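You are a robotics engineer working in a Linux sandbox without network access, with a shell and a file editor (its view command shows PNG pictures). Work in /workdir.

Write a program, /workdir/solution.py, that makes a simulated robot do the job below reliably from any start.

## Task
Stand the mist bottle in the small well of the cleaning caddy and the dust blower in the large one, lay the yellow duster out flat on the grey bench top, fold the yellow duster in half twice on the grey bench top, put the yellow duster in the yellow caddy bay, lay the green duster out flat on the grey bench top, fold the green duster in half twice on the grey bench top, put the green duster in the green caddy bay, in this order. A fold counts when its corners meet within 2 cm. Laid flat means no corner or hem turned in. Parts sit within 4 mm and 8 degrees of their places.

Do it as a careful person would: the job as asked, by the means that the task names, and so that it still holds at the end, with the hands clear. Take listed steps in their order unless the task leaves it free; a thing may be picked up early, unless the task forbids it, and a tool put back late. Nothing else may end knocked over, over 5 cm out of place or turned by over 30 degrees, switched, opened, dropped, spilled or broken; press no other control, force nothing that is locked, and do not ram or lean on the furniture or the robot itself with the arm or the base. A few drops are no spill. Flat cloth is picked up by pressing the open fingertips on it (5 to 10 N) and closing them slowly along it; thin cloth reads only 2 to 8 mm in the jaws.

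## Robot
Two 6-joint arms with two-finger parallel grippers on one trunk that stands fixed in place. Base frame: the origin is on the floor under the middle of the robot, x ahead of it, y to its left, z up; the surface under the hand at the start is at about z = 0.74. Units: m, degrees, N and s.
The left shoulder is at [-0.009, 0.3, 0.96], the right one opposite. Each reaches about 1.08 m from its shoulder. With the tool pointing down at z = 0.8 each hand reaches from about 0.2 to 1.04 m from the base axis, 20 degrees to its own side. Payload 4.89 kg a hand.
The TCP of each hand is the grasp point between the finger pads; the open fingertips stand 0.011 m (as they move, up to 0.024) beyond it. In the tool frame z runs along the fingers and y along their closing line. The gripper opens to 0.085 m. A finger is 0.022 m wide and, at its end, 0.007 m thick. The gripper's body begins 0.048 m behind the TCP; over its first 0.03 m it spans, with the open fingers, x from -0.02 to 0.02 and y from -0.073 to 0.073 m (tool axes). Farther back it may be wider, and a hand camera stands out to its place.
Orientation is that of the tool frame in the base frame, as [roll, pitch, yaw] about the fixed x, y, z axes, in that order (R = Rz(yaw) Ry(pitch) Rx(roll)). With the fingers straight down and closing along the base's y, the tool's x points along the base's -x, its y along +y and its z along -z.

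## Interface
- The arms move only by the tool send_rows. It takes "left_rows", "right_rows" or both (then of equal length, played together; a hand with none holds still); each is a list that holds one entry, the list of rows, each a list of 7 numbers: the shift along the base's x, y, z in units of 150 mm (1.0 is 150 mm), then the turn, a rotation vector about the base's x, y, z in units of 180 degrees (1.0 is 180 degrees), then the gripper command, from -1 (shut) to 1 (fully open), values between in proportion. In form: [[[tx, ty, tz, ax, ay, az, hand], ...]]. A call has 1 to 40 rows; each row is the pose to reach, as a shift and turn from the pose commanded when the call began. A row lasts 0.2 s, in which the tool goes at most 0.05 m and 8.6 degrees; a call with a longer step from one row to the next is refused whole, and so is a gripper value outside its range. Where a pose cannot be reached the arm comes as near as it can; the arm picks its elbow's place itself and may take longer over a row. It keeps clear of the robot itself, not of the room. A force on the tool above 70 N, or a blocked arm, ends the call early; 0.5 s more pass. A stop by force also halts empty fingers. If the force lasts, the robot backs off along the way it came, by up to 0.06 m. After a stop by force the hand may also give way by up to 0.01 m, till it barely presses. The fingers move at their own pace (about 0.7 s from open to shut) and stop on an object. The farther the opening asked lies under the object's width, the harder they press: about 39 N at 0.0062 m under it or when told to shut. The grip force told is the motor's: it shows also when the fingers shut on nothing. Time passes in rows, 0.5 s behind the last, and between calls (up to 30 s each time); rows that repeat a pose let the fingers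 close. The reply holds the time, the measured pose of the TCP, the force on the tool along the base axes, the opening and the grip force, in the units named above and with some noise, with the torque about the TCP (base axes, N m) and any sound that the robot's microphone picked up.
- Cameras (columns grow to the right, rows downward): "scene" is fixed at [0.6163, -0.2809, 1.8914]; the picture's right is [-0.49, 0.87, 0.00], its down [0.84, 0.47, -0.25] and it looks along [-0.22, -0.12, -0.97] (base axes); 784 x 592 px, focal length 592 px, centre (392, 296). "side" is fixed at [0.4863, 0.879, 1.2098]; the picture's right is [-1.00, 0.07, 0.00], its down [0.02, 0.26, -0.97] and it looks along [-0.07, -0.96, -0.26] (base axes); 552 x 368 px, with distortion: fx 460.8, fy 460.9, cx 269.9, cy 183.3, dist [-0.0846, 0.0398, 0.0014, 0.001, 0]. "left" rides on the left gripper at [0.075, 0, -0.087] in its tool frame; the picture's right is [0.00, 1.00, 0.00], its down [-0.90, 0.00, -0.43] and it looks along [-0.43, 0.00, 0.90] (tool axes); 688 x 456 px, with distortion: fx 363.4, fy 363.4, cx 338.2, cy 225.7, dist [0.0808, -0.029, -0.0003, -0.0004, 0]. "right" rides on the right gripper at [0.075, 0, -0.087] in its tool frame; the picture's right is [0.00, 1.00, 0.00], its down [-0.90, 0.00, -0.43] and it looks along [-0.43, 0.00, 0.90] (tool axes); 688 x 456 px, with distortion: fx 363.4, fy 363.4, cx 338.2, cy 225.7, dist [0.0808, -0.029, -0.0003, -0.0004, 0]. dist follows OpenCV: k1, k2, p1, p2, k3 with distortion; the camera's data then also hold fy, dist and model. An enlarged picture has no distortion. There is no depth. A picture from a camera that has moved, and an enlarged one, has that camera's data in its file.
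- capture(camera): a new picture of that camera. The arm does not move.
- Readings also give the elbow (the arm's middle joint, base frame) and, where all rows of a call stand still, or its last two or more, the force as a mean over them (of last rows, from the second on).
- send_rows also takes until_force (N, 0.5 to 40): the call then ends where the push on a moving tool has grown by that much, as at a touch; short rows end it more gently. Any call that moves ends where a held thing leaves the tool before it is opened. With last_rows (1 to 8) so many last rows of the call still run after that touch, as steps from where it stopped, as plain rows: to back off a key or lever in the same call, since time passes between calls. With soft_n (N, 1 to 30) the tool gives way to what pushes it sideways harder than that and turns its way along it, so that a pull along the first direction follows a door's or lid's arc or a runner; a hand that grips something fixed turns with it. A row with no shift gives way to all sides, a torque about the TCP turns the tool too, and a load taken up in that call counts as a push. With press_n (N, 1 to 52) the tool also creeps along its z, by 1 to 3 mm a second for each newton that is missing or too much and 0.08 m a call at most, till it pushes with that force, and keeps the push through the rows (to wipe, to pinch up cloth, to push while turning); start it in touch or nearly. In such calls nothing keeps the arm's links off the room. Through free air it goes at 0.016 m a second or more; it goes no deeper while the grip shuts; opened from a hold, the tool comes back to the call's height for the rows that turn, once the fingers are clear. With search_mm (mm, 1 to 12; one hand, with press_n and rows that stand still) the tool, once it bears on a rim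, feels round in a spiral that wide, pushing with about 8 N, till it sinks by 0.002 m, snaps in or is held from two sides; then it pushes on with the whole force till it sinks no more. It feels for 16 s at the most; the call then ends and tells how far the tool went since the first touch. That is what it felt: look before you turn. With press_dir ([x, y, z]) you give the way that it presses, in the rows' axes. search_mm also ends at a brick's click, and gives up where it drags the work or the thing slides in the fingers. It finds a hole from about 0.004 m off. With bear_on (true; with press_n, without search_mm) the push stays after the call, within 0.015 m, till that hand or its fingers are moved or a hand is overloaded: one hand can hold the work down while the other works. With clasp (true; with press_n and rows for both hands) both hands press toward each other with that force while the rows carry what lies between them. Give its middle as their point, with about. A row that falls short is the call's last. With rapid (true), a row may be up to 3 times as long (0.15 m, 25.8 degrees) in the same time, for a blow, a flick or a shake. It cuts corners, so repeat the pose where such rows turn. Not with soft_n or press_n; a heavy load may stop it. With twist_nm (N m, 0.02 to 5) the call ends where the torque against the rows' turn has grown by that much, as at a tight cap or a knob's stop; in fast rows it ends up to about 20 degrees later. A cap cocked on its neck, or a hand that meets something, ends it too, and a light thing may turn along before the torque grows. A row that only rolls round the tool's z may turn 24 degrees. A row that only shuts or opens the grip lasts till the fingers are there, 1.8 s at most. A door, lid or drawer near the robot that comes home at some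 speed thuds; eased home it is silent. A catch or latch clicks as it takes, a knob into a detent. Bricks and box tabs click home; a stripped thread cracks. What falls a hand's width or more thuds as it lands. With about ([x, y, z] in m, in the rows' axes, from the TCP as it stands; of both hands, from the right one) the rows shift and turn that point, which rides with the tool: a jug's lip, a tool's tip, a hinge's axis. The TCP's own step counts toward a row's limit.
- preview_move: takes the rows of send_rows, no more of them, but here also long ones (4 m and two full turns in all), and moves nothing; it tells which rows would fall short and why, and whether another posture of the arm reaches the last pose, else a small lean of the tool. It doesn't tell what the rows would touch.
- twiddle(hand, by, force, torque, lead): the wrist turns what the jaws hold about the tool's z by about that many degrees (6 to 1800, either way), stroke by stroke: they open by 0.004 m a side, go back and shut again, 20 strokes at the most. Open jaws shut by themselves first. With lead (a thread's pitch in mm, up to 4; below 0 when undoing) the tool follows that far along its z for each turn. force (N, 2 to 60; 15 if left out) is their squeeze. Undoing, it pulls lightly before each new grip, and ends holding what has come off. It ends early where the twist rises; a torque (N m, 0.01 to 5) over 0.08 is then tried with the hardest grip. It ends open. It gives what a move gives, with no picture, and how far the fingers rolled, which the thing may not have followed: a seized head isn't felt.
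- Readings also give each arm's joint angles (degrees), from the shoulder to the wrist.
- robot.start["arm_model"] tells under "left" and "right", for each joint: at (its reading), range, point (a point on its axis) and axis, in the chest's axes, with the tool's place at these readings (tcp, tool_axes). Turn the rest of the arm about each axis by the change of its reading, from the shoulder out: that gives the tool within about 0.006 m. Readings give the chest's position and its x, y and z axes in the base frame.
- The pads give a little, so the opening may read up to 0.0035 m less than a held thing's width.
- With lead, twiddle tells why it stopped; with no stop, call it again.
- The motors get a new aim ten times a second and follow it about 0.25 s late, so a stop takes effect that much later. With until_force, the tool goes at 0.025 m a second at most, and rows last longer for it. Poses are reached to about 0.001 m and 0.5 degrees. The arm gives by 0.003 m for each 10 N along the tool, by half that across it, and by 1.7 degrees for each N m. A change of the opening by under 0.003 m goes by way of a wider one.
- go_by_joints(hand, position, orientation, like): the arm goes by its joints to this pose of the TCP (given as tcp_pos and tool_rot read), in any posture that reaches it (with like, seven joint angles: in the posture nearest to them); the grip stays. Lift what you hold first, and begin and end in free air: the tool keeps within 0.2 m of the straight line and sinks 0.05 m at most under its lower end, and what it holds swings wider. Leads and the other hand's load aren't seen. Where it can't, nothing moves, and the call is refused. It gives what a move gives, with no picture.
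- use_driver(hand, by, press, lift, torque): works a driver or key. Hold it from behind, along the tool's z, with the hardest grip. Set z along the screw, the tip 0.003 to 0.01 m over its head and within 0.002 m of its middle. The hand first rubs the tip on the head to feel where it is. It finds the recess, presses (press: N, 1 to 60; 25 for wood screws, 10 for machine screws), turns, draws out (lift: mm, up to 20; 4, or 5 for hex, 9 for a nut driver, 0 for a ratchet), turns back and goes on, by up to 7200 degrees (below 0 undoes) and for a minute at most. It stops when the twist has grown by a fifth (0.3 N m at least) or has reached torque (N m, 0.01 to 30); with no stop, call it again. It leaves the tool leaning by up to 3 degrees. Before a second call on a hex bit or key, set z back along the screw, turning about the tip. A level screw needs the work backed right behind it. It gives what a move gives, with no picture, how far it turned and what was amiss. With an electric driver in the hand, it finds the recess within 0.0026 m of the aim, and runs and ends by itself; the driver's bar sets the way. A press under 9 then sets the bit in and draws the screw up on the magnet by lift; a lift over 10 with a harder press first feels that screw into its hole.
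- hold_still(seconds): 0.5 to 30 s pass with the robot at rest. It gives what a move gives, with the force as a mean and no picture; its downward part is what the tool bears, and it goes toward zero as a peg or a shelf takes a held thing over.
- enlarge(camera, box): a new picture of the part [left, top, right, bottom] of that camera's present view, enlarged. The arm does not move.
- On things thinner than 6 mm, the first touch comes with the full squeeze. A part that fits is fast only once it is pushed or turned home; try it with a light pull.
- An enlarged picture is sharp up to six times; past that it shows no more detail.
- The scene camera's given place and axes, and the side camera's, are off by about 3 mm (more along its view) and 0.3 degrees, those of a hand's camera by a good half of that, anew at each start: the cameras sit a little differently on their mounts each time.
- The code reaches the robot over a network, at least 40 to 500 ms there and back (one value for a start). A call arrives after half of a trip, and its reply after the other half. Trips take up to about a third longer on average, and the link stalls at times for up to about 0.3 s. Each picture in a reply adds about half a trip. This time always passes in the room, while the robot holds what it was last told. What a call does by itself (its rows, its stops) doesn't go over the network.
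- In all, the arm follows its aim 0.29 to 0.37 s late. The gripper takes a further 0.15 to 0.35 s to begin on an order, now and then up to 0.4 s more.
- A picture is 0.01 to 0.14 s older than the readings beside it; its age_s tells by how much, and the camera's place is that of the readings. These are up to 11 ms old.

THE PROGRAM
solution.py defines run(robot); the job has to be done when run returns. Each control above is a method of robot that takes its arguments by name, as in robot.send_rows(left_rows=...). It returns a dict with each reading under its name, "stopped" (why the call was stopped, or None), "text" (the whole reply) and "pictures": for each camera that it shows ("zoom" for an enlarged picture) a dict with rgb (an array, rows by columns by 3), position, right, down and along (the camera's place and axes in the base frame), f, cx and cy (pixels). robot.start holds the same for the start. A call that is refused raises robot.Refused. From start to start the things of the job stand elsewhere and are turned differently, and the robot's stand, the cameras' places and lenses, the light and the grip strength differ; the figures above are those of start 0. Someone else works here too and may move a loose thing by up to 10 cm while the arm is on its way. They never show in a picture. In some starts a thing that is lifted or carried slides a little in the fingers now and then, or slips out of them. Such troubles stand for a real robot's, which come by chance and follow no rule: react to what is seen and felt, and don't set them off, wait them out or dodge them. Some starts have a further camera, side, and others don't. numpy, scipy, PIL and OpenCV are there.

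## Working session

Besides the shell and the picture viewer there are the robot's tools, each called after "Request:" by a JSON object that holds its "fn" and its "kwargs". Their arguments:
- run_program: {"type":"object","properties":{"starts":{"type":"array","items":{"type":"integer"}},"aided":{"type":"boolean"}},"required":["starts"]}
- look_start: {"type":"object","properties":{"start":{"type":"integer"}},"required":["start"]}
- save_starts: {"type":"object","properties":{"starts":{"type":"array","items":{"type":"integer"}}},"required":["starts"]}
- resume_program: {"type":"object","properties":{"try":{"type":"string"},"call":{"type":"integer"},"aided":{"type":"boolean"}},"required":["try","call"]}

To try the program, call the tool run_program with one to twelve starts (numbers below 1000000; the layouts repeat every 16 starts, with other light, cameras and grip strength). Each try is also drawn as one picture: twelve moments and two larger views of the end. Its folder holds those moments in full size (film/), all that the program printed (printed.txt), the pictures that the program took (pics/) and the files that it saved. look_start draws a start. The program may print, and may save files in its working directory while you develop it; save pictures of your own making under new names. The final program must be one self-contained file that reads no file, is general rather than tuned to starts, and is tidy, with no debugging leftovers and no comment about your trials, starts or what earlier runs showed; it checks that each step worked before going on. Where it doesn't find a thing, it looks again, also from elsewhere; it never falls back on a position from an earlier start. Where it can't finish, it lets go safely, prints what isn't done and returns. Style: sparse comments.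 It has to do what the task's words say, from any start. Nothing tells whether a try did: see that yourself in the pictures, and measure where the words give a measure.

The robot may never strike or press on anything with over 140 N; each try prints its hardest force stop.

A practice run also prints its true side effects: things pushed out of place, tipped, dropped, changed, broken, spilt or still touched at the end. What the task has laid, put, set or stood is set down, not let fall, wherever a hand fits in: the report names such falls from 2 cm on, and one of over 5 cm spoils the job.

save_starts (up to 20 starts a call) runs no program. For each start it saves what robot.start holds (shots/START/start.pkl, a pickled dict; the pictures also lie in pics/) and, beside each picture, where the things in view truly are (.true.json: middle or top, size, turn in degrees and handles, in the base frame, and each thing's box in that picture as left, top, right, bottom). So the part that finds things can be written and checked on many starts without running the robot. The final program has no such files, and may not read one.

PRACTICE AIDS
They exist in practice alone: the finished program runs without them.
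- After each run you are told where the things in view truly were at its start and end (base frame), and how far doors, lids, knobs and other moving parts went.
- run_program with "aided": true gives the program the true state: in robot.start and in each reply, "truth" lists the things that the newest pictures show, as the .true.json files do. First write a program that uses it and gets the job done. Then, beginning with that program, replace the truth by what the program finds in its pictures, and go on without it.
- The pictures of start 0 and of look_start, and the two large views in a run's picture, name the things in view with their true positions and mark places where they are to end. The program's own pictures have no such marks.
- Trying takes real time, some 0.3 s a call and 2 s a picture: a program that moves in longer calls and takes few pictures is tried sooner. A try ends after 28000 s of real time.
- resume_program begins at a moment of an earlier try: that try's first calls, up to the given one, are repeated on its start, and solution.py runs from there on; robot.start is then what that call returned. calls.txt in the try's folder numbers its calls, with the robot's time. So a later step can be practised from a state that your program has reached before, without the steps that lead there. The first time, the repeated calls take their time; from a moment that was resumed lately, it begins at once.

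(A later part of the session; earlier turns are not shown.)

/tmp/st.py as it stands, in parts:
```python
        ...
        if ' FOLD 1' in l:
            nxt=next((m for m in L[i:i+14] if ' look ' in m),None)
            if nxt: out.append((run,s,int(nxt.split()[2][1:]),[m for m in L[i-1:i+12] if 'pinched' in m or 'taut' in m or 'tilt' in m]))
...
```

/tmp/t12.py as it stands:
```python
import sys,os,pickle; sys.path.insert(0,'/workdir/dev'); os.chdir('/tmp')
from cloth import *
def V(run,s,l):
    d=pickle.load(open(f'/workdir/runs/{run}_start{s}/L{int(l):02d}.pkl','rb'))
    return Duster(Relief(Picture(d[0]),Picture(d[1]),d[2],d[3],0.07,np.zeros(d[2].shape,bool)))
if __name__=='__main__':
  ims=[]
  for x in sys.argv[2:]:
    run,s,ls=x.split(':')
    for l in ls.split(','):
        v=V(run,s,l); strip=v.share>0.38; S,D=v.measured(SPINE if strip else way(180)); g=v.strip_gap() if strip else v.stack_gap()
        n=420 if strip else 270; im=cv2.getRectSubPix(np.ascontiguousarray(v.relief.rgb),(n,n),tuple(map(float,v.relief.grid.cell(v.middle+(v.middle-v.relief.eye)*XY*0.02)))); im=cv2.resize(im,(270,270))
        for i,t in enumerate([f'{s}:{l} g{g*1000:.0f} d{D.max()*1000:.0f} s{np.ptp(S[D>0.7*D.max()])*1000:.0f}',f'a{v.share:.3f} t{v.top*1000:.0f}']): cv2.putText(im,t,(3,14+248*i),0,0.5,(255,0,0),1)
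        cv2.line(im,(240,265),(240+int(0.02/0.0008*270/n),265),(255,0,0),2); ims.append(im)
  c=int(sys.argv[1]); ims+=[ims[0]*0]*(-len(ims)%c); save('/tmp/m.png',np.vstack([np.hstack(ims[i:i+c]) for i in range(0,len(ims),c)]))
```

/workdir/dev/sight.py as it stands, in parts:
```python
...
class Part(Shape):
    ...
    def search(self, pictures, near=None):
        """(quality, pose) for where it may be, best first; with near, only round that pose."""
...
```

```bash
cd /workdir; python3 dev/story.py 031; grep -a -h -A12 CRASH runs/031_start*/log.txt | grep -a -E "Error" | sort | uniq -c
```

```text
384 [1047|4394|c488] STEPbottle p i searched STEPblower p i STEPyellow TIGHT [01:0.21] T [02:0.38] 17- [03:0.55] 16- [04:0.78] 19- [05:0.96] d [06:0.97] 19- [07:0.91] d d [08:0.92] 20- [09:0.95] 18- [10:0.88] d d [11:0.98] 21- [12:0.90] d d TIGHT [13:0.88] 18- [14:0.93] d d [15:0.94] 18- [16:0.90] d d [17:0.93] 20- [18:0.95] 19- [19:0.95] 18- [20:0.92] d d [21:0.92] 22- [22:0.94] 18- [23:0.89] d d [24:0.92] 21- [25:0.96] tilt30 FOLD1(0.011,-0.17) [26:0.53 g222] REDO [27:0.53] 12+ [28:0.44] l 22- [29:0.40] l T M(stopped in row 17 (lef) END5 CRASH
385 [1105|4588|c503] STEPbottle p i searched STEPblower p i searched STEPyellow [01:0.20] T [02:0.48] 19+ [03:0.81] 20- [04:0.90] cannot d cannot [05:0.96] cannot d [06:0.96] d [07:0.98] tilt30 FOLD1(0.011,-0.08) [08:0.51 g240] tilt30 FOLD2(0.012,16,10,skew,-0.006188) C2.4/3.4 [09:0.26 g24] REDO [10:0.26] l T [11:0.25] l 8- [12:0.62] 21- [13:0.96] d d [14:0.98] tilt30 FOLD1(0.007,-0.08) [15:0.50 g249] tilt30 FOLD2(0.018,8,14,skew,0.003612) C6.2/2.5 [16:0.29 g94] REDO [17:0.29] l T [18:0.45] 27- [19:0.77] 21+ [20:0.95] d [21:0.97] tilt30 FOLD1(0.011,-0.08) M(the cloth is not in) [22:0.89] REDO [23:0.89] 20+ [24:0.96] tilt30 FOLD1(0.011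,-0.08) [25:0.51 g241] tilt30 FOLD2(0.012,16,10,skew,0.0009574) C1.9/3.7 [26:0.24 g34] REDO [27:0.24] l T [28:0.61] 26- [29:0.83] 23+ [30:0.89] cannot d cannot [31:0.95] d [32:0.96] tilt30 FOLD1(0.007,-0.08) [33:0.50 g241] tilt30 FOLD2(0.018,8,14,skew,0.001309) C2.0/2.1 [34:0.30 g175] REDO END5 CRASH
386 [898|4315|c470] STEPbottle p i searched STEPblower p i searched STEPyellow [01:0.20] T [02:0.33] 25- [03:0.52] 19+ [04:0.99] d [05:1.01] tilt30 FOLD1(0.007,-0.09) [06:0.52 g228] tilt30 FOLD2(0.018,8,14,skew,0.003066) C3.1/2.6 [07:0.27 g36] REDO [08:0.27] l T [09:0.38] 13- [10:0.40] l 17- [11:0.42] l T [12:0.39] 18+ [13:0.44] l 24- [14:0.53] 17+ [15:0.57] 18- [16:0.82] d d [17:0.92] 20+ [18:0.96] 23- [19:0.96] 20- [20:0.94] 20- [21:0.95] 20- [22:0.92] d [23:0.91] 20- [24:0.93] 19- [25:0.91] d d [26:0.97] 20- [27:0.96] 20- [28:0.94] 20- END5 CRASH
387 [984|4328|c452] STEPbottle p i STEPblower p i STEPyellow [01:0.20] T [02:0.26] l 11+ [03:0.29] l 23+ [04:0.31] l T [05:0.63] 19- [06:0.82] d d [07:0.84] 20- [08:0.93] d d TIGHT [09:0.95] d [10:0.98] tilt30 FOLD1(0.011,-0.17) [11:0.52 g245] tilt30 FOLD2(0.012,16,10,skew,0.01004) C3.5/3.9 [12:0.27 g41] REDO [13:0.27] l T [14:0.42] 17+ [15:0.38] l M(the cloth is not in) [16:0.39] T [17:0.43] 16+ [18:0.38] l 19+ [19:0.39] l T [20:0.47] 15- [21:0.60] 19+ [22:0.90] d d [23:0.82] 21- [24:0.88] cannot d cannot TIGHT [25:0.84] 19- [26:0.91] d d [27:0.92] d d [28:0.94] d [29:0.93] d END5 CRASH
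388 [984|4495|c501] STEPbottle p i searched STEPblower p i STEPyellow [01:0.21] T [02:0.34] 15+ [03:0.58] 17- [04:0.92] d [05:0.98] tilt30 FOLD1(0.011,-0.17) [06:0.53 g246] REDO [07:0.53] 21+ [08:0.46] l 23- [09:0.52] l M(the cloth is not in) [10:0.51] T [11:0.25] l 26+ [12:0.47] 16- [13:0.89] d d [14:0.93] 21+ [15:0.95] 20+ [16:0.95] 20+ [17:0.93] 18+ [18:0.92] d d [19:0.95] 20+ [20:0.95] d [21:0.94] 21+ [22:0.95] 21- [23:0.97] d [24:0.93] 20- [25:0.96] 21- [26:0.96] 19- [27:0.96] 20- [28:0.96] 20- [29:0.91] d d [30:0.97] 21- [31:0.97] 20- END5 CRASH
389 [883|4399|c434] STEPbottle p i searched STEPblower p i searched STEPyellow TIGHT [01:0.20] T [02:0.41] 26- [03:0.60] 20+ [04:0.97] tilt30 FOLD1(0.007,-0.17) [05:0.50 g224] tilt30 FOLD2(0.018,8,14,skew,-0.001186) C3.5/2.8 [06:0.25 g6] STOW [07:0.25] BAY8/0 STEPgreen [08:0.23] T [09:0.20] l 6+ [10:0.23] l 18- [11:0.26] l T [12:0.36] 14+ [13:0.38] l 17- [14:0.38] l T [15:0.32] 12+ [16:0.52] 12- [17:0.79] 20+ [18:0.95] d d [19:0.99] tilt30 FOLD1(0.011,-0.17) [20:0.55 g228] REDO [21:0.55] 21+ [22:0.51] l M(the cloth is not in) [23:0.50] T [24:0.45] 19+ [25:0.40] l 20- END4 CRASH
390 [989|4384|c531] STEPbottle p i STEPblower p i STEPyellow [01:0.21] T [02:0.40] 14+ [03:0.71] 20- [04:0.95] d [05:0.91] d d [06:0.96] tilt30 FOLD1(0.011,-0.09) [07:0.54 g227] REDO [08:0.54] 22+ [09:0.51] l 22+ [10:0.55] T [11:0.47] 21+ [12:0.39] l 38+ [13:0.22] l M(the cloth is not in) [14:0.23] 7+ [15:0.28] l T [16:0.36] 25- [17:0.64] 22+ [18:0.97] d [19:0.98] 24- M(the cloth is not in) T [20:0.55] 10- [21:0.70] 20- [22:0.95] d d [23:0.96] M(stopped in row 4 (righ) [24:0.93] d d [25:0.89] 19+ [26:0.95] d [27:0.95] 21- [28:0.95] d [29:0.97] 20- [30:0.96] d [31:0.94] 20- [32:0.96] d d [33:0.96] 20- [34:0.97] d cannot [35:0.93] 19- END5 CRASH
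391 [977|4344|c486] STEPbottle p i STEPblower p i STEPyellow [01:0.20] T [02:0.26] l 29+ [03:0.36] 16- [04:0.37] l 18- M(the cloth is not in) T [05:0.58] 21+ [06:0.97] d [07:0.99] tilt30 FOLD1(0.011,-0.17) [08:0.50 g235] tilt30 FOLD2(0.012,16,10,skew,-0.01276) C5.2/2.9 [09:0.26 g36] REDO [10:0.25] l T [11:0.41] 16- [12:0.93] d d [13:0.97] 21- [14:0.94] d [15:0.96] M(the cloth is not in) [16:0.92] d d [17:0.97] 20- [18:0.97] d d [19:0.97] tilt30 FOLD1(0.007,-0.17) [20:0.50 g227] tilt30 FOLD2(0.018,8,14,skew,-0.004623) C2.1/2.6 [21:0.29 g151] REDO [22:0.29] l T [23:0.30] l 28- [24:0.54] 21+ [25:0.89] d d [26:0.94] d d [27:0.98] d [28:0.96] 21+ [29:0.97] 20+ [30:0.96] 21+ [31:0.95] 21+ END5 CRASH
392 [1070|4417|c462] STEPbottle p i searched STEPblower p i STEPyellow [01:0.21] T [02:0.20] l M(the cloth is not in) [03:0.20] 24+ [04:0.26] l 26+ [05:0.29] l 10- [06:0.57] 24- [07:0.97] tilt30 FOLD1(0.007,-0.07) [08:0.50 g230] tilt30 FOLD2(0.018,8,14,skew,0.002463) C3.0/2.1 [09:0.28 g124] REDO [10:0.28] l T [11:0.27] l 12- [12:0.64] 21- [13:0.97] tilt30 FOLD1(0.011,-0.07) [14:0.51 g229] tilt30 FOLD2(0.012,16,10,skew,0.01486) C2.5/2.4 [15:0.24 g36] REDO [16:0.24] l T [17:0.71] 16+ [18:0.91] d [19:0.90] 21- [20:0.89] cannot cannot d cannot [21:0.84] d d [22:0.91] d d [23:0.95] 21- [24:0.94] d d [25:0.94] 20- [26:0.96] 20- [27:0.92] d d [28:0.96] 20- [29:0.95] 18- END5 CRASH
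393 [924|4616|c389] STEPbottle p i searched STEPblower p i STEPyellow [01:0.21] T [02:0.21] l 31- [03:0.58] 21+ [04:0.99] tilt30 FOLD1(0.011,-0.17) [05:0.53 g254] REDO [06:0.53] 20+ [07:0.49] l 23- M(the cloth is not in) [08:0.47] T [09:0.35] 27- [10:0.33] l 12- M(the cloth is not in) T [11:0.32] 17+ [12:0.30] l T [13:0.29] l 21- [14:0.39] 21+ [15:0.90] d [16:0.94] d d [17:0.97] tilt30 FOLD1(0.011,-0.17) [18:0.56 g230] REDO [19:0.56] 21+ [20:0.43] l 21+ [21:0.53] T [22:0.44] 22- [23:0.42] l 21- END5 CRASH
396 [909|4351|c419] STEPbottle p i STEPblower p i STEPyellow [01:0.20] T [02:0.23] l 29- [03:0.50] 16+ [04:0.56] 22- [05:0.51] l 21- [06:0.58] T [07:0.57] 20- [08:0.91] d d [09:0.93] d [10:0.96] tilt30 FOLD1(0.011,-0.06) [11:0.54 g232] REDO [12:0.54] 21+ [13:0.50] l 22- [14:0.48] l T [15:0.56] 19+ [16:0.80] 20+ [17:0.96] d d [18:0.97] tilt30 FOLD1(0.011,-0.06) [19:0.55 g235] REDO [20:0.55] 20+ [21:0.42] l 21+ [22:0.40] l T [23:0.58] 20- END5 CRASH
399 [934|4510|c403] STEPbottle p i STEPblower p i searched STEPyellow TIGHT [01:0.21] T [02:0.40] 12- [03:0.82] 20- [04:0.96] d d [05:1.00] tilt30 FOLD1(0.011,-0.17) [06:0.55 g230] REDO [07:0.56] 20+ [08:0.52] 22- [09:0.53] T [10:0.47] 19+ [11:0.40] l 21+ [12:0.42] l T [13:0.29] l 9- [14:0.47] 21- [15:0.46] l 24- [16:0.55] 17- [17:0.56] 16- [18:0.59] T [19:0.39] 17- [20:0.46] 18- [21:0.44] l M(the cloth is not in) [22:0.41] T [23:0.40] M(the cloth is not in) [24:0.40] 16- END5 CRASH
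     12     if time.time() - T0 > P['limit']: raise TimeoutError  #D
     12 TimeoutError
```

```bash
cd /workdir; python3 /tmp/st.py 6 031; grep -a -h -A22 "FOLD 1" runs/031_start388/log.txt | cut -c1-220 | head -24; python3 - <<'E'
import glob,re
for d in sorted(glob.glob('/workdir/runs/031_start*')):
    L=open(d+'/log.txt').read().split('\n')
    for i,l in enumerate(L):
        if ' FOLD 1' in l:
            nxt=next((m for m in L[i:i+18] if ' look ' in m),'')
            w=[re.search(r'w=(\S+)',x).group(1) for x in L[i:i+12] if 'pinched' in x]
            print(d[-3:],l.split()[3],L[i-1].split('{')[1][:46],w,nxt.split()[2:3],nxt.split()[-2:-1],[x.split(' ',2)[2] for x in L[i:i+12] if 'stood' in x or 'tauten' in x])
E
```

```text
[241|1084|c115] FOLD 1 0.011 -0.17
[245|1089|c116] aimed [0.621,1.167,0.25] [2.463,-0.63,2.65]
[246|1091|c117] aimed [-0.279,-0.733,0.15] [-0.437,0.07,0.75]
[250|1102|c119] stood [0.121,-0.833,-6.05] [0.263,0.27,-6.05]
[250|1102|c119] pressed left [0.8596, 0.1271, 0.7637] [180.0, 0.3, -91.2] F[-1.53, 0.37, 9.25] w=0.0413 ff=1.4
[250|1102|c119] pressed right [0.8536, -0.1337, 0.7637] [-179.7, -0.1, -91.2] F[-0.71, 0.15, 9.72] w=0.0403 ff=1.3
[252|1115|c120] closed left [0.8596, 0.1275, 0.7657] [-179.5, 0.2, -91.2] F[1.2, -1.2, 9.4] w=0.0067 ff=5.5
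[252|1115|c120] closed right [0.8534, -0.1336, 0.7657] [-179.5, 0.0, -91.2] F[0.1, 0.4, 10.3] w=0.0076 ff=5.1
[254|1126|c121] pinched left [0.8596, 0.1275, 0.7657] [-179.5, 0.2, -91.2] F[0.13, -0.22, 2.06] w=0.0022 ff=29.4
[254|1126|c121] pinched right [0.8536, -0.1335, 0.7658] [-179.5, 0.1, -91.2] F[-0.21, -0.16, 2.43] w=0.0026 ff=30.0
[258|1145|c123] tauten 0.002998 2.051
[258|1145|c123] hung left [0.8435, 0.1295, 0.9136] [179.5, -0.1, -91.2] F[-0.1, -1.5, 0.3] w=0.0022 ff=30.0
[258|1145|c123] hung right [0.8372, -0.1353, 0.9129] [179.5, 0.0, -91.2] F[0.0, 2.6, -0.9] w=0.0026 ff=30.0
[265|1188|c125] laid left [0.741, -0.036, 0.7738] [-150.1, -0.1, -100.1] F[-0.9, -2.2, 0.5] w=0.0022 ff=29.8
[265|1188|c125] laid right [0.6948, -0.2978, 0.7733] [-149.9, -0.1, -100.3] F[0.1, 2.6, 0.7] w=0.0026 ff=30.1
[274|1211|c131] look L06 right area 0.5288 sides [0.137,0.292,0.162,0.308] top 0.0125 wavy 0.01178 blunt [0.004,0.002,0.002,0.014] keen [68.,56.,64.,61.]  gaps 0.0344 0.2462
[274|1211|c131] REDO 0.0344 0.2462
[278|1219|c135] look L07 right area 0.5297 sides [0.137,0.295,0.162,0.307] top 0.0125 wavy 0.01195 blunt [0.003,0.001,0.002,0.014] keen [67.,55.,65.,60.]  gaps 0.03429 0.2468
[278|1219|c135] option 2.291 [0.846,-0.326] [0.88,-0.038] 13 2.191
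[286|1235|c138] stood [2.099,-3.248,-5.835] [-0.729,-0.634,-6.264]
[286|1235|c138] pressed right [0.8204, -0.2988, 0.7624] [179.8, 0.0, -137.5] F[-0.37, -0.32, 5.32] w=0.051 ff=1.5
[286|1235|c138] pressed left [0.8449, -0.0611, 0.7633] [-179.6, 7.9, 126.3] F[-0.3, 0.42, 5.41] w=0.0501 ff=1.5
[288|1249|c139] closed right [0.8036, -0.2808, 0.7661] [-179.9, -0.1, -137.5] F[1.4, -0.9, 5.7] w=0.0033 ff=29.5
384 0.011 left:(-81.7 0) right:(-81.7 0)} (40 35 40 35) ['0.0022', '0.0024'] ['L26'] ['1'] ['[-0.243,0.18,-5.95] [0.52,-0.041,-5.85]', '0.006932 1.167']
385 0.011 left:(85.58 0) right:(85.58 0)} (13 31 13 31) ['0.0025', '0.0027'] ['L08'] ['0.01403'] ['[-0.212,-0.409,-6.05] [0.734,1.505,-5.75]', '0.006467 1.741']
385 0.007 left:(88.48 0) right:(88.48 0)} (16 31 16 31) ['0.0021', '0.0025'] ['L15'] ['0.01921'] ['[-0.262,-0.014,-5.85] [-0.06,0.239,-6.05]', '0.007145 1.452']
385 0.011 left:(-86.9 0) right:(-86.9 0)} (19 33 19 33) ['0.0', '0.0025'] ['L22'] ['0.2392'] ['[0.11,1.222,-5.85] [-0.553,-0.224,-5.85]']
385 0.011 left:(-88.98 0) right:(-88.98 0)} (16 32 16 32 ['0.0023', '0.0023'] ['L25'] ['0.0133'] ['[-0.835,0.757,-6.05] [1.037,0.724,-5.75]', '0.007413 0.5423']
385 0.007 left:(88.16 0) right:(88.16 0)} (16 31 16 31) ['0.0026', '0.0022'] ['L33'] ['0.01364'] ['[0.194,-0.424,-5.95] [0.162,-0.802,-5.85]', '0.00908 1.968']
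386 0.007 left:(88.32 0) right:(88.32 0)} (16 31 16 31) ['0.002', '0.0021'] ['L06'] ['0.01585'] ['[-0.011,-0.277,-5.85] [1.235,0.391,-6.05]', '0.001946 2.762']
387 0.011 left:(87.9 0) right:(87.9 0)} (37 31 37 31) ['0.0028', '0.0023'] ['L11'] ['0.01904'] ['[0.453,0.276,-6.05] [0.007,0.065,-5.85]', '0.008015 1.584']
388 0.011 left:(88.66 0) right:(88.66 0)} (37 31 37 31) ['0.0022', '0.0026'] ['L06'] ['0.0344'] ['[0.121,-0.833,-6.05] [0.263,0.27,-6.05]', '0.002998 2.051']
389 0.007 left:(-87.93 0) right:(-87.93 0)} (38 32 38 32 ['0.0023', '0.0022'] ['L05'] ['0.006222'] ['[0.568,0.294,-5.95] [0.948,-0.153,-6.15]', '0.004468 1.241']
389 0.011 left:(85.83 0) right:(85.83 0)} (36 31 36 31) ['0.0021', '0.002'] ['L20'] ['0.0343'] ['[1.017,-0.403,-5.75] [0.553,-0.343,-5.85]', '0.007262 1.525']
390 0.011 left:(88.93 0) right:(88.93 0)} (17 31 17 31) ['0.0021', '0.0024'] ['L07'] ['0.02555'] ['[0.951,0.696,-5.85] [-0.027,-0.112,-5.85]', '0.01069 1.551']
391 0.011 left:(-77.1 0) right:(-77.1 0)} (42 38 42 38) ['0.002', '0.0025'] ['L08'] ['0.008041'] ['[-0.441,0.397,-5.75] [0.323,-0.515,-5.75]', '0.00257 2.361']
391 0.007 left:(87.58 0) right:(87.58 0)} (37 31 37 31) ['0.0023', '0.0023'] ['L20'] ['0.005486'] ['[-0.256,-0.316,-5.95] [0.296,0.364,-5.95]', '0.01055 0.8671']
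392 0.007 left:(-86.43 0) right:(-86.43 0)} (18 33 18 33 ['0.0024', '0.0022'] ['L08'] ['0.005457'] ['[-0.189,-0.444,-6.05] [-0.049,1.476,-5.75]', '0.01003 0.4406']
392 0.011 left:(88.79 0) right:(88.79 0)} (15 31 15 31) ['0.0019', '0.0023'] ['L14'] ['0.01138'] ['[1.273,0.171,-5.95] [0.527,0.658,-5.85]', '0.008223 2.05']
393 0.011 left:(87.29 0) right:(87.29 0)} (37 31 37 31) ['0.0022', '0.0025'] ['L05'] ['0.0256'] ['[0.745,0.439,-5.75] [-0.209,1.303,-6.25]', '0.008938 1.753']
393 0.011 left:(-81.46 0) right:(-81.46 0)} (40 35 40 35 ['0.0027', '0.0026'] ['L18'] ['0.03988'] ['[0.916,-0.019,-5.75] [-0.511,2.291,-5.95]', '0.0108 2.094']
396 0.011 left:(87.34 0) right:(87.34 0)} (14 31 14 31) ['0.0024', '0.0025'] ['L11'] ['0.0264'] ['[0.7,-0.128,-5.85] [0.597,0.635,-6.05]', '0.01188 1.388']
396 0.011 left:(86.6 0) right:(86.6 0)} (14 31 14 31) ['0.0025', '0.0024'] ['L19'] ['0.03207'] ['[0.777,0.385,-5.95] [0.651,0.553,-5.75]', '0.01565 0.9602']
399 0.011 left:(-86.71 0) right:(-86.71 0)} (38 33 38 33 ['0.0024', '0.0025'] ['L06'] ['0.03387'] ['[1.003,0.119,-5.75] [-0.418,0.724,-5.95]', '0.006727 1.478']
```

```bash
cd /workdir; sed -i 's/L\[i:i+14\]/L[i:i+20]/' /tmp/st.py; python3 /tmp/st.py 6 031; cp /tmp/m.png /tmp/strips.png; python3 -c "
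import cv2; im=cv2.imread('/tmp/m.png'); print(im.shape)"
```

```text
(1496, 2040, 3)
```

View /tmp/strips.png

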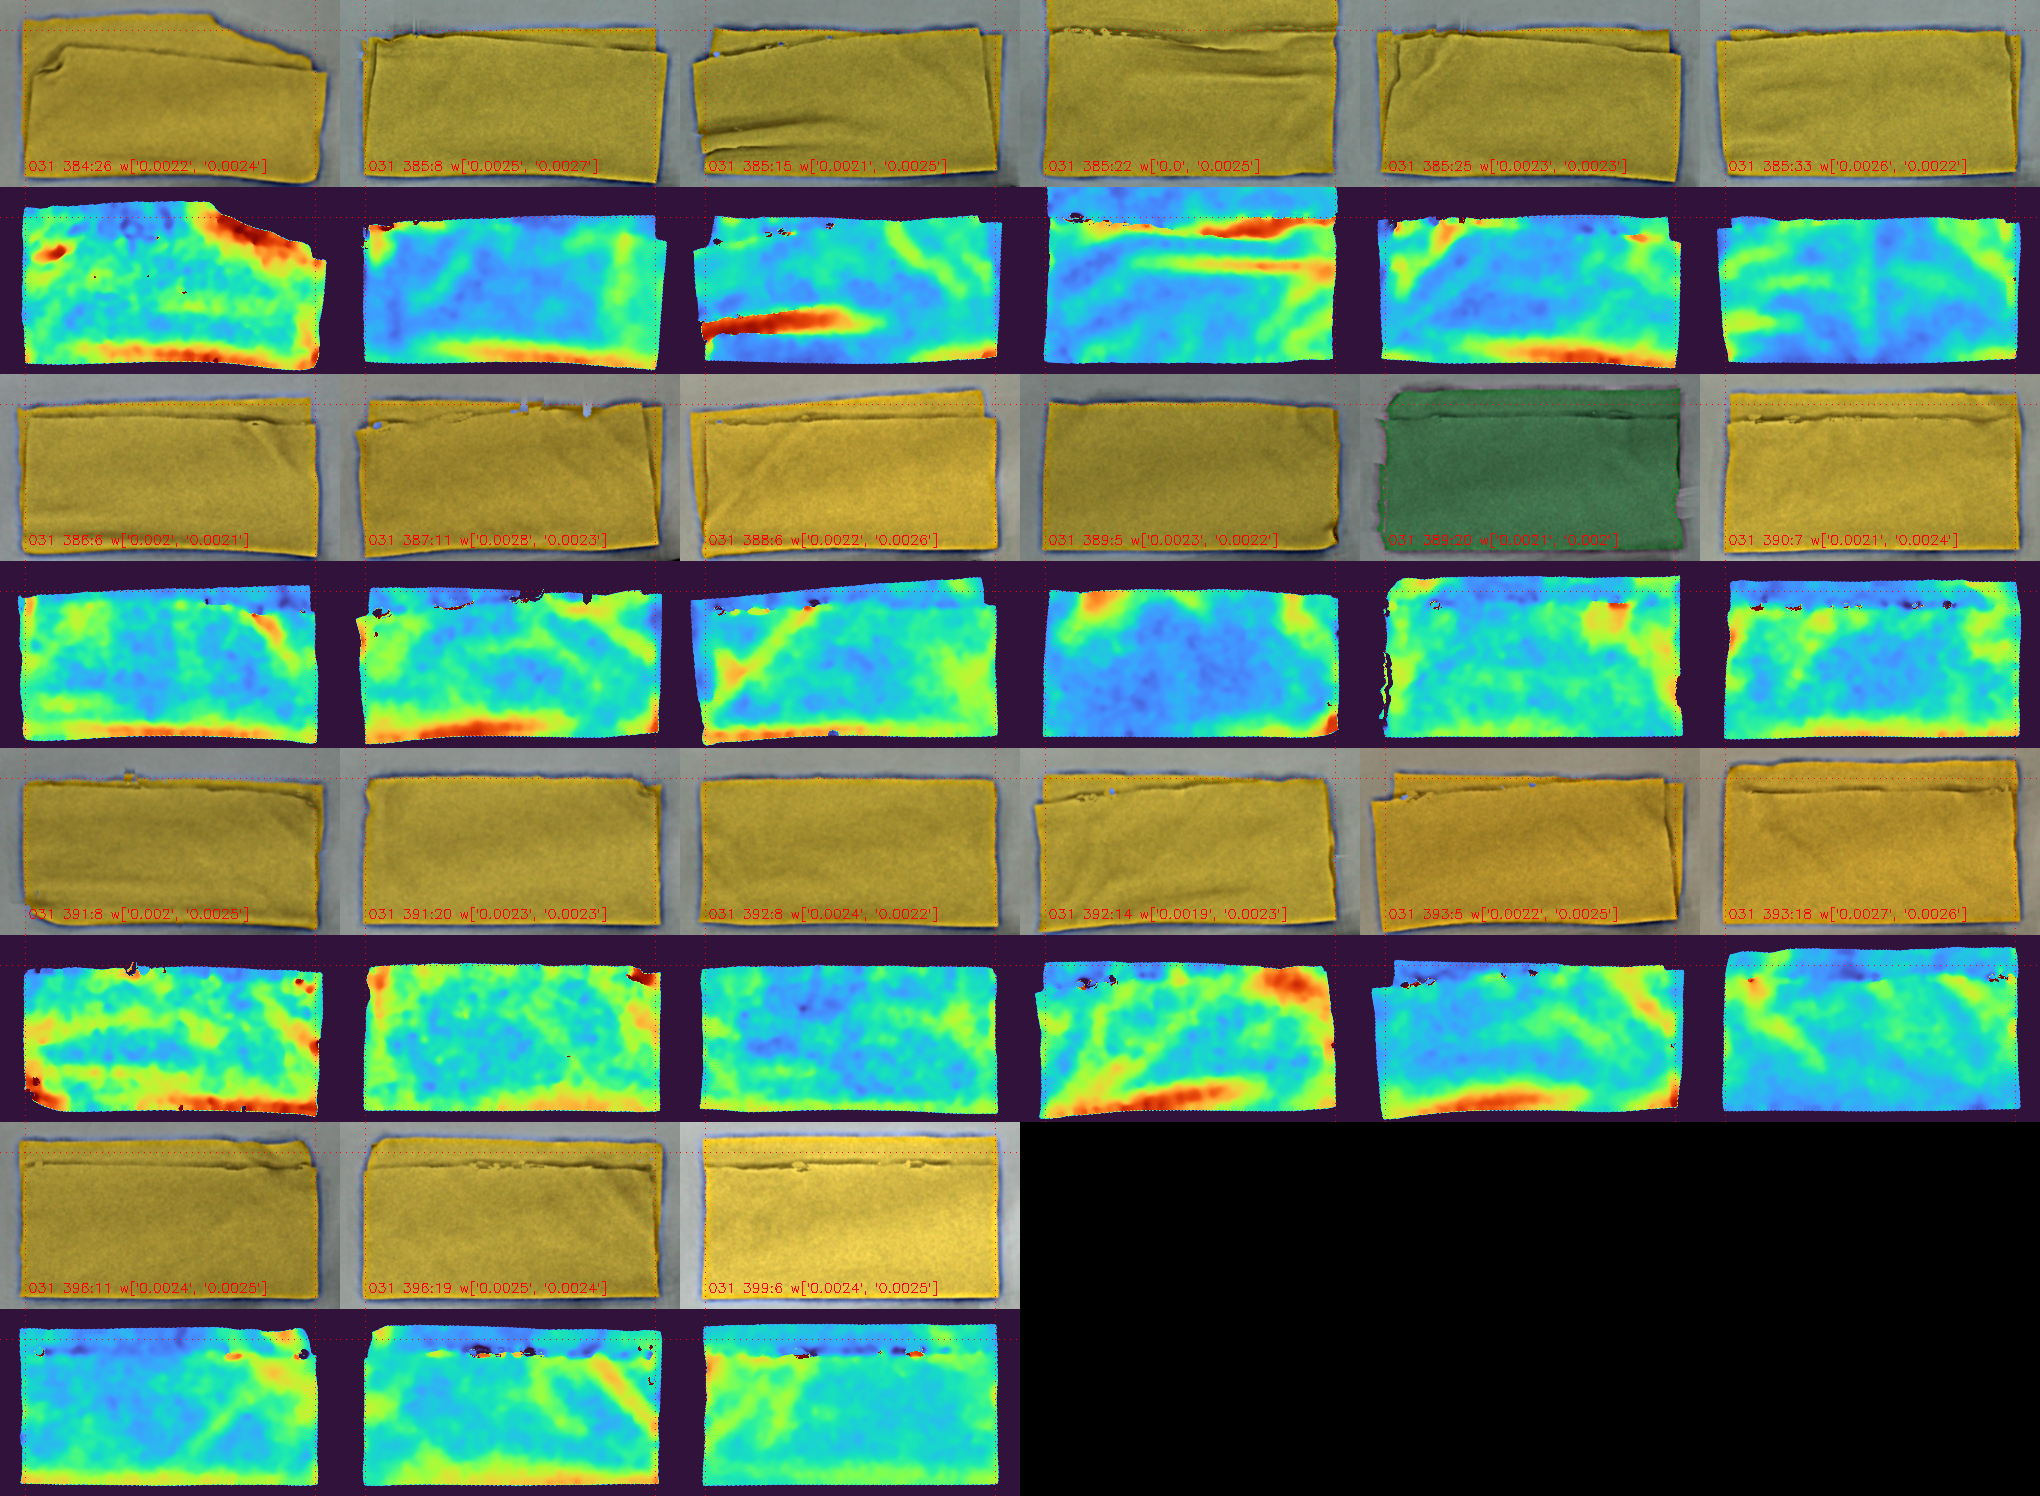

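```bash
cd /workdir; python3 /tmp/sk.py 6 031 F; cp /tmp/m.png /tmp/stacks.png; cat /tmp/D.py | head -20; python3 /tmp/D.py 031 4 500 '385:F*' '386:F*' '387:F*' '389:F*,G*' '391:F*' '392:F*'; grep -a -h -A16 "FOLD 2" runs/031_start385/log.txt | cut -c1-200 | head -17
```

```text
import sys,glob,os
from PIL import Image,ImageDraw
run=sys.argv[1]; cols=int(sys.argv[2]); w=int(sys.argv[3]); fs=[]
for a in sys.argv[4:]:
    s,pat=a.split(':')
    for p in pat.split(','): fs+=sorted(glob.glob(f'runs/{run}_start{s}/{p}.png'))
ims=[]
for f in fs:
    im=Image.open(f).convert('RGB'); im=im.resize((w,int(w*im.height/im.width))); ImageDraw.Draw(im).text((4,4),f.split('start')[1],fill=(255,0,0)); ims.append(im)
h=max(i.height for i in ims); M=Image.new('RGB',(cols*w,h*((len(ims)+cols-1)//cols)))
for i,im in enumerate(ims): M.paste(im,(i%cols*w,i//cols*h))
M.save('/tmp/m.png')
[349|1240|c153] FOLD 2 0.012 16 10 skew -0.006188
[354|1246|c154] aimed [1.264,-2.44,3.233] [0.044,0.577,-1.523]
[355|1251|c155] aimed [0.464,0.36,0.233] [0.144,0.177,-0.023]
[358|1264|c157] stood [0.564,0.26,-5.567] [0.244,0.777,-6.423]
[358|1264|c157] pressed left [0.68, -0.0762, 0.7661] [179.9, 16.2, 171.2] F[0.08, 1.14, 9.93] w=0.0419 ff=1.2
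[358|1264|c157] pressed right [0.807, -0.0956, 0.7655] [179.6, -20.0, 171.2] F[-1.39, 1.16, 10.5] w=0.0423 ff=1.3
[361|1285|c158] closed left [0.6804, -0.0761, 0.7678] [-180.0, 16.5, 171.4] F[0.1, 1.8, 10.7] w=0.0076 ff=8.0
[361|1285|c158] closed right [0.8076, -0.0959, 0.7679] [179.7, -20.0, 171.2] F[-1.6, 2.2, 9.4] w=0.0065 ff=4.6
[364|1308|c159] pinched left [0.681, -0.0764, 0.7691] [179.9, 16.7, 171.4] F[1.29, -0.19, 0.87] w=0.0024 ff=26.8
[364|1308|c159] pinched right [0.8071, -0.0959, 0.768] [179.7, -20.1, 171.2] F[-1.08, 0.04, 0.55] w=0.0034 ff=26.5
[364|1308|c159] CATCH 0.0024 0.0034
[368|1336|c161] tauten 0.003306 0.6905
[368|1336|c161] hung left [0.6607, -0.0764, 0.9095] [-179.9, 15.5, 170.6] F[0.2, -0.3, 0.1] w=0.0016 ff=26.9
[368|1336|c161] hung right [0.7928, -0.0974, 0.9103] [-179.9, -19.9, 171.0] F[-1.1, 0.3, 0.1] w=0.0034 ff=26.3
[376|1418|c163] laid left [0.6794, -0.0135, 0.7707] [148.4, 13.6, 81.5] F[0.6, -1.9, 3.2] w=0.0024 ff=26.8
[376|1418|c163] laid right [0.681, -0.1488, 0.7735] [148.5, -17.2, 100.0] F[-0.2, 1.6, -0.1] w=0.0027 ff=27.1
[385|1449|c169] look L09 right area 0.2595 sides [0.15,0.148,0.149,0.147] top 0.021 wavy 0.007416 blunt [0.009,0.006,0.006,0.003] keen [64.,44.,58.,64.] [13.,13.,15.] gaps 1 0.02396
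```

View /tmp/stacks.png

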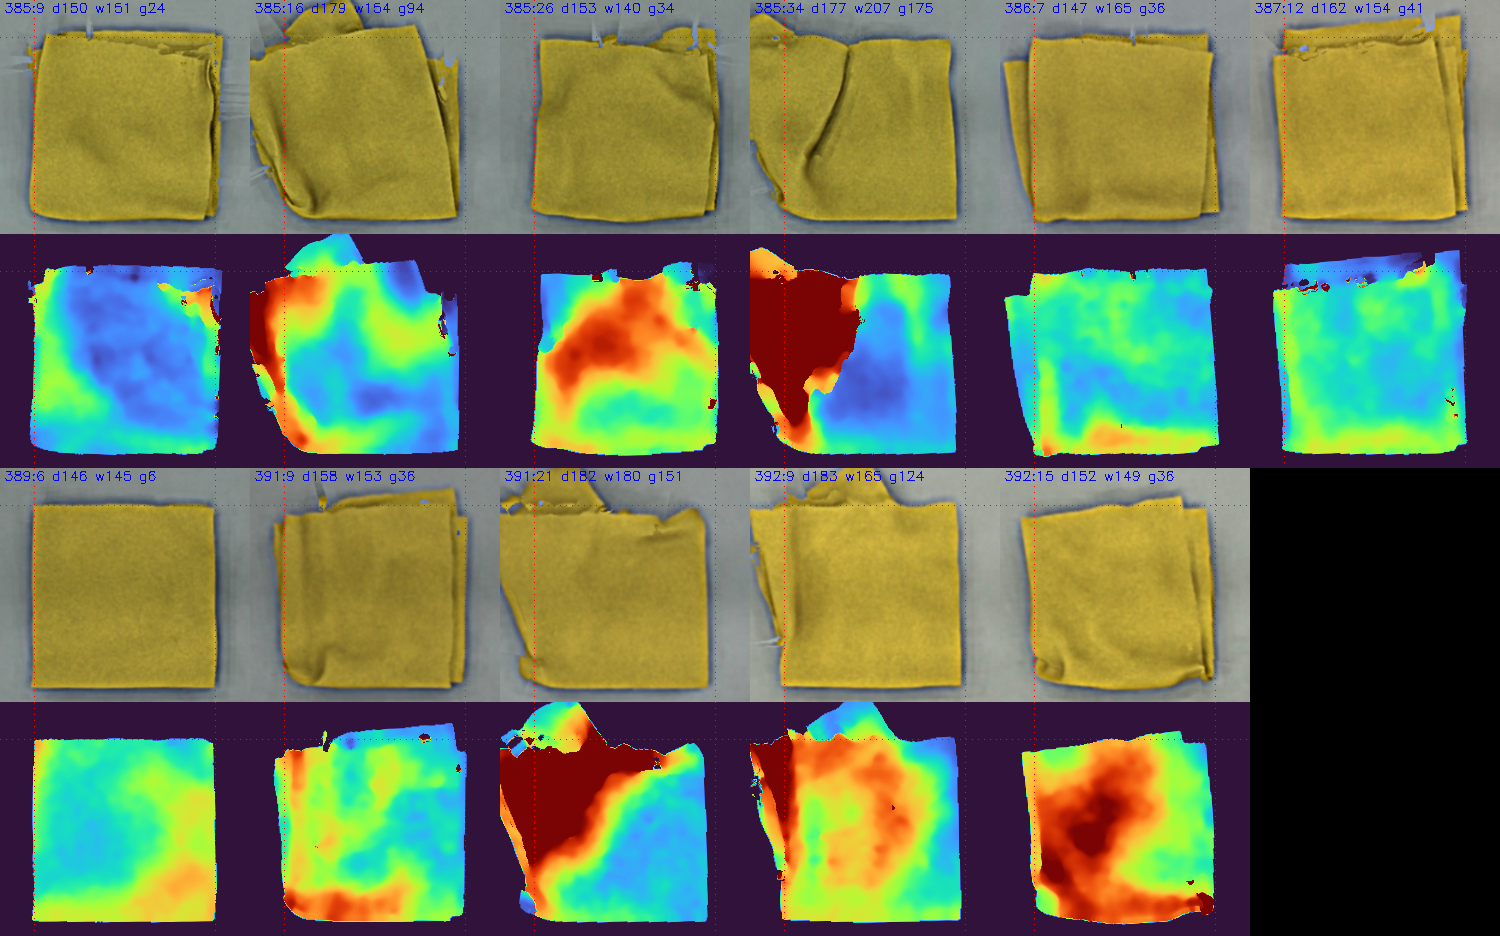

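View /tmp/m.png

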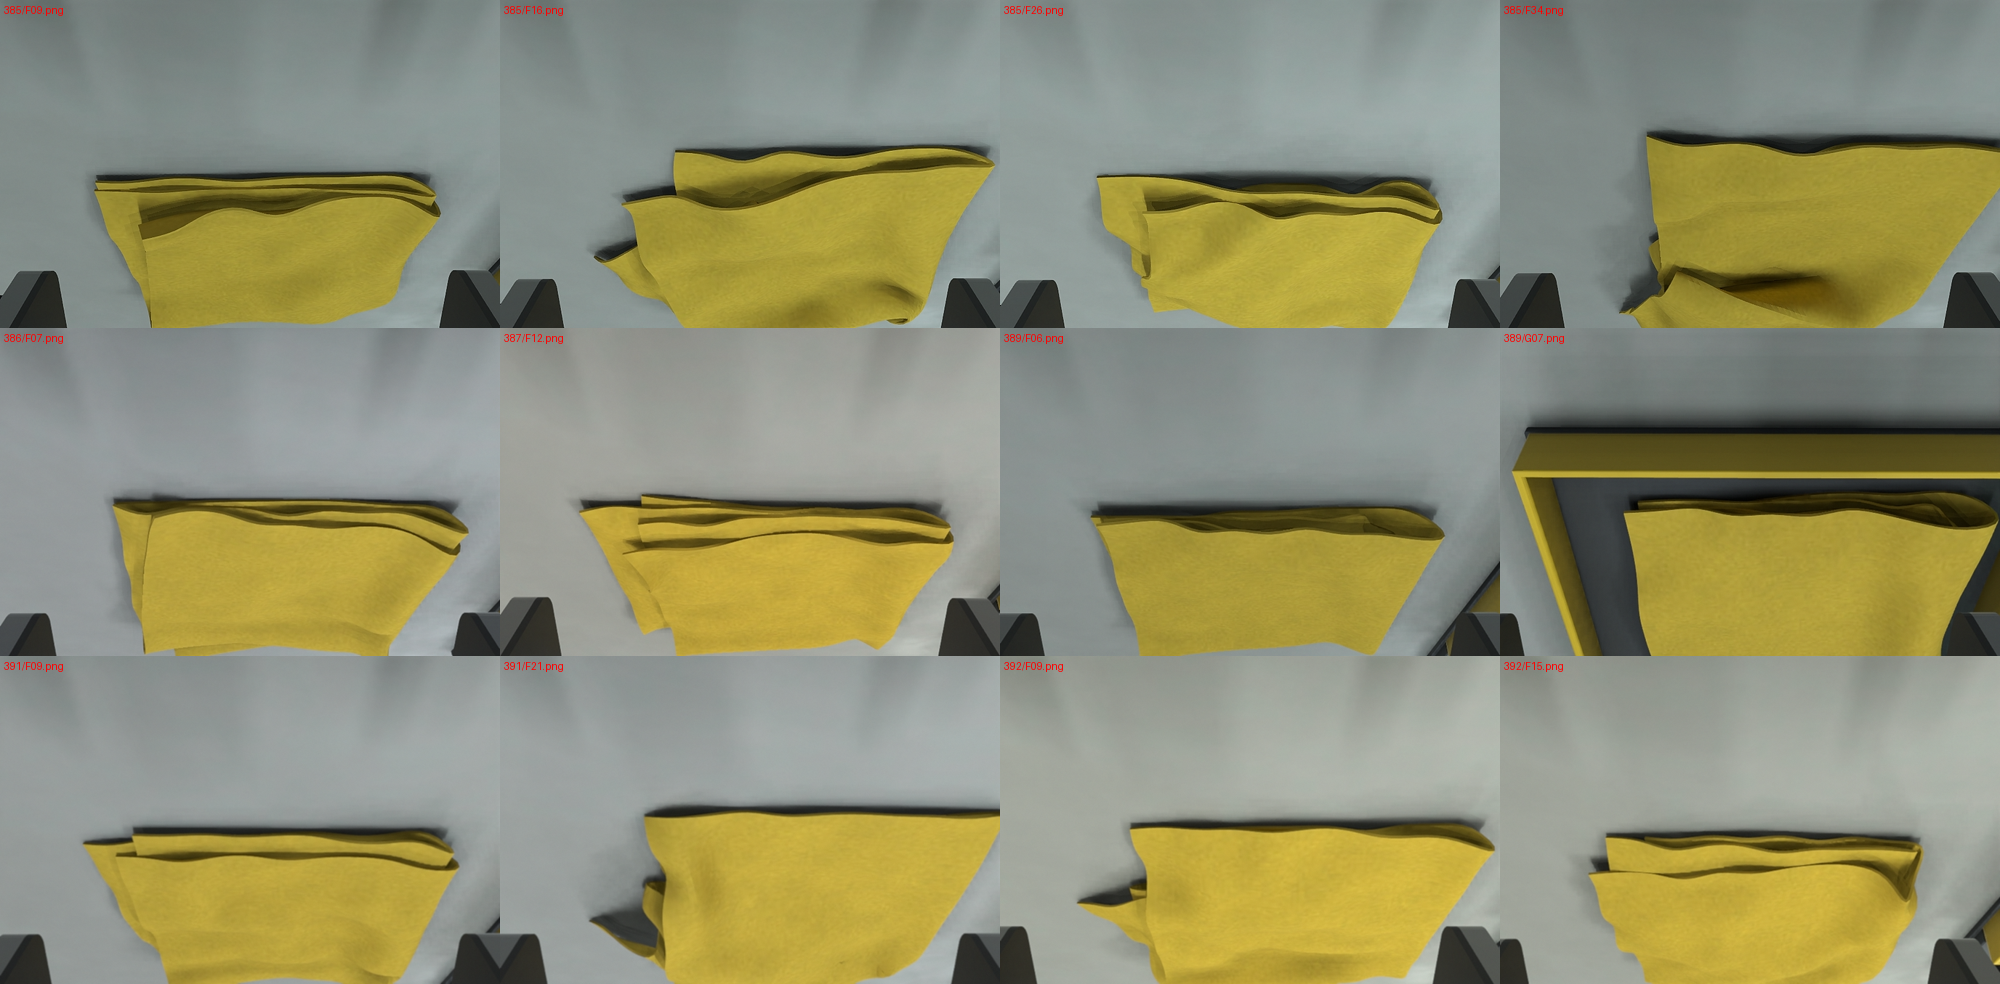

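```bash
cd /workdir; cat dev/pick.py; python3 dev/pick.py 031 7 285 388:14,15,16,17,18,19,20,21,22,23,24,25,26,27 386:18,19,20,21,22,23,24,25,26,27,28 391:27,28,29 384:5,6,7,8,9,10,11 rgb; grep -a " look " runs/031_start388/log.txt | sed -n '14,31p' | cut -d' ' -f3,6-16
```

```text
import sys,cv2,numpy as np
# pick.py run cols width start:L ...   (picture over height map, cropped to the cloth)
run,cols,w=sys.argv[1],int(sys.argv[2]),int(sys.argv[3]); ims=[]; both='rgb' not in sys.argv
for x in sys.argv[4:]:
    if ':' not in x: continue
    s,ls=x.split(':')
    for l in ls.split(','):
        im=cv2.imread(f'/workdir/runs/{run}_start{s}/L{int(l):02d}.png'); W=im.shape[1]//2
        ys,xs=np.nonzero(im[:,W:].max(2)); m=(int((xs.min()+xs.max())/2),int((ys.min()+ys.max())/2)); n=int(max(np.ptp(xs),np.ptp(ys)))+40
        a,b=[cv2.resize(cv2.getRectSubPix(np.ascontiguousarray(x),(n,n),m),(w,w),interpolation=cv2.INTER_AREA) for x in (im[:,:W],im[:,W:])]
        cv2.putText(a,f'{s}:{l}',(4,w-5),0,0.5,(255,255,255),1); ims.append(np.vstack([a,b]) if both else a)
ims+=[ims[0]*0]*(-len(ims)%cols)
cv2.imwrite('/tmp/m.png',np.vstack([np.hstack(ims[i:i+cols]) for i in range(0,len(ims),cols)]))
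L14 0.9263 sides [0.282,0.277,0.277,0.285] top 0.0245 wavy 0.01791 blunt [0.007,0.,0.026,0.001] keen [63.,69.,34.,71.]
L15 0.9503 sides [0.281,0.286,0.285,0.289] top 0.0255 wavy 0.02093 blunt [0.01,0.001,0.03,0.001] keen [73.,69.,30.,64.]
L16 0.9475 sides [0.283,0.289,0.282,0.287] top 0.0255 wavy 0.0198 blunt [0.016,0.001,0.028,0.001] keen [72.,69.,27.,60.]
L17 0.9342 sides [0.278,0.288,0.284,0.289] top 0.025 wavy 0.02071 blunt [0.026,0.002,0.029,0.001] keen [90.,68.,20.,59.]
L18 0.9188 sides [0.293,0.292,0.268,0.283] top 0.0265 wavy 0.02332 blunt [0.027,0.003,0.03,0.001] keen [91.,68.,24.,63.]
L19 0.9496 sides [0.29,0.286,0.275,0.281] top 0.0255 wavy 0.01347 blunt [0.004,0.001,0.018,0.001] keen [84.,68.,27.,59.]
L20 0.9548 sides [0.284,0.291,0.279,0.285] top 0.0225 wavy 0.01377 blunt [0.006,0.002,0.019,0.001] keen [94.,70.,44.,64.]
L21 0.9396 sides [0.284,0.283,0.28,0.282] top 0.026 wavy 0.01911 blunt [0.002,0.001,0.029,0.003] keen [89.,65.,25.,63.]
L22 0.9461 sides [0.297,0.292,0.267,0.284] top 0.0265 wavy 0.02106 blunt [0.011,0.002,0.03,0.004] keen [88.,68.,20.,67.]
L23 0.9665 sides [0.287,0.289,0.286,0.289] top 0.0215 wavy 0.01841 blunt [0.003,0.008,0.003,0.026] keen [61.,80.,72.,58.]
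L24 0.9323 sides [0.279,0.279,0.283,0.284] top 0.0155 wavy 0.01717 blunt [0.,0.002,0.001,0.026] keen [61.,81.,66.,41.]
L25 0.9603 sides [0.283,0.284,0.288,0.29] top 0.0145 wavy 0.01848 blunt [0.027,0.004,0.004,0.006] keen [31.,78.,62.,64.]
L26 0.9616 sides [0.283,0.285,0.285,0.293] top 0.013 wavy 0.01974 blunt [0.028,0.002,0.007,0.006] keen [32.,72.,66.,69.]
L27 0.9638 sides [0.279,0.286,0.292,0.295] top 0.015 wavy 0.02138 blunt [0.029,0.001,0.012,0.006] keen [30.,68.,65.,74.]
L28 0.9631 sides [0.281,0.286,0.288,0.294] top 0.015 wavy 0.02106 blunt [0.029,0.005,0.009,0.006] keen [33.,76.,57.,69.]
L29 0.9142 sides [0.281,0.282,0.283,0.296] top 0.0205 wavy 0.02478 blunt [0.028,0.02,0.034,0.006] keen [35.,71.,68.,70.]
L30 0.9745 sides [0.29,0.284,0.284,0.293] top 0.0115 wavy 0.01939 blunt [0.025,0.006,0.001,0.005] keen [35.,66.,68.,68.]
L31 0.9691 sides [0.286,0.286,0.286,0.297] top 0.0165 wavy 0.02142 blunt [0.03,0.012,0.006,0.004] keen [35.,58.,70.,71.]
```

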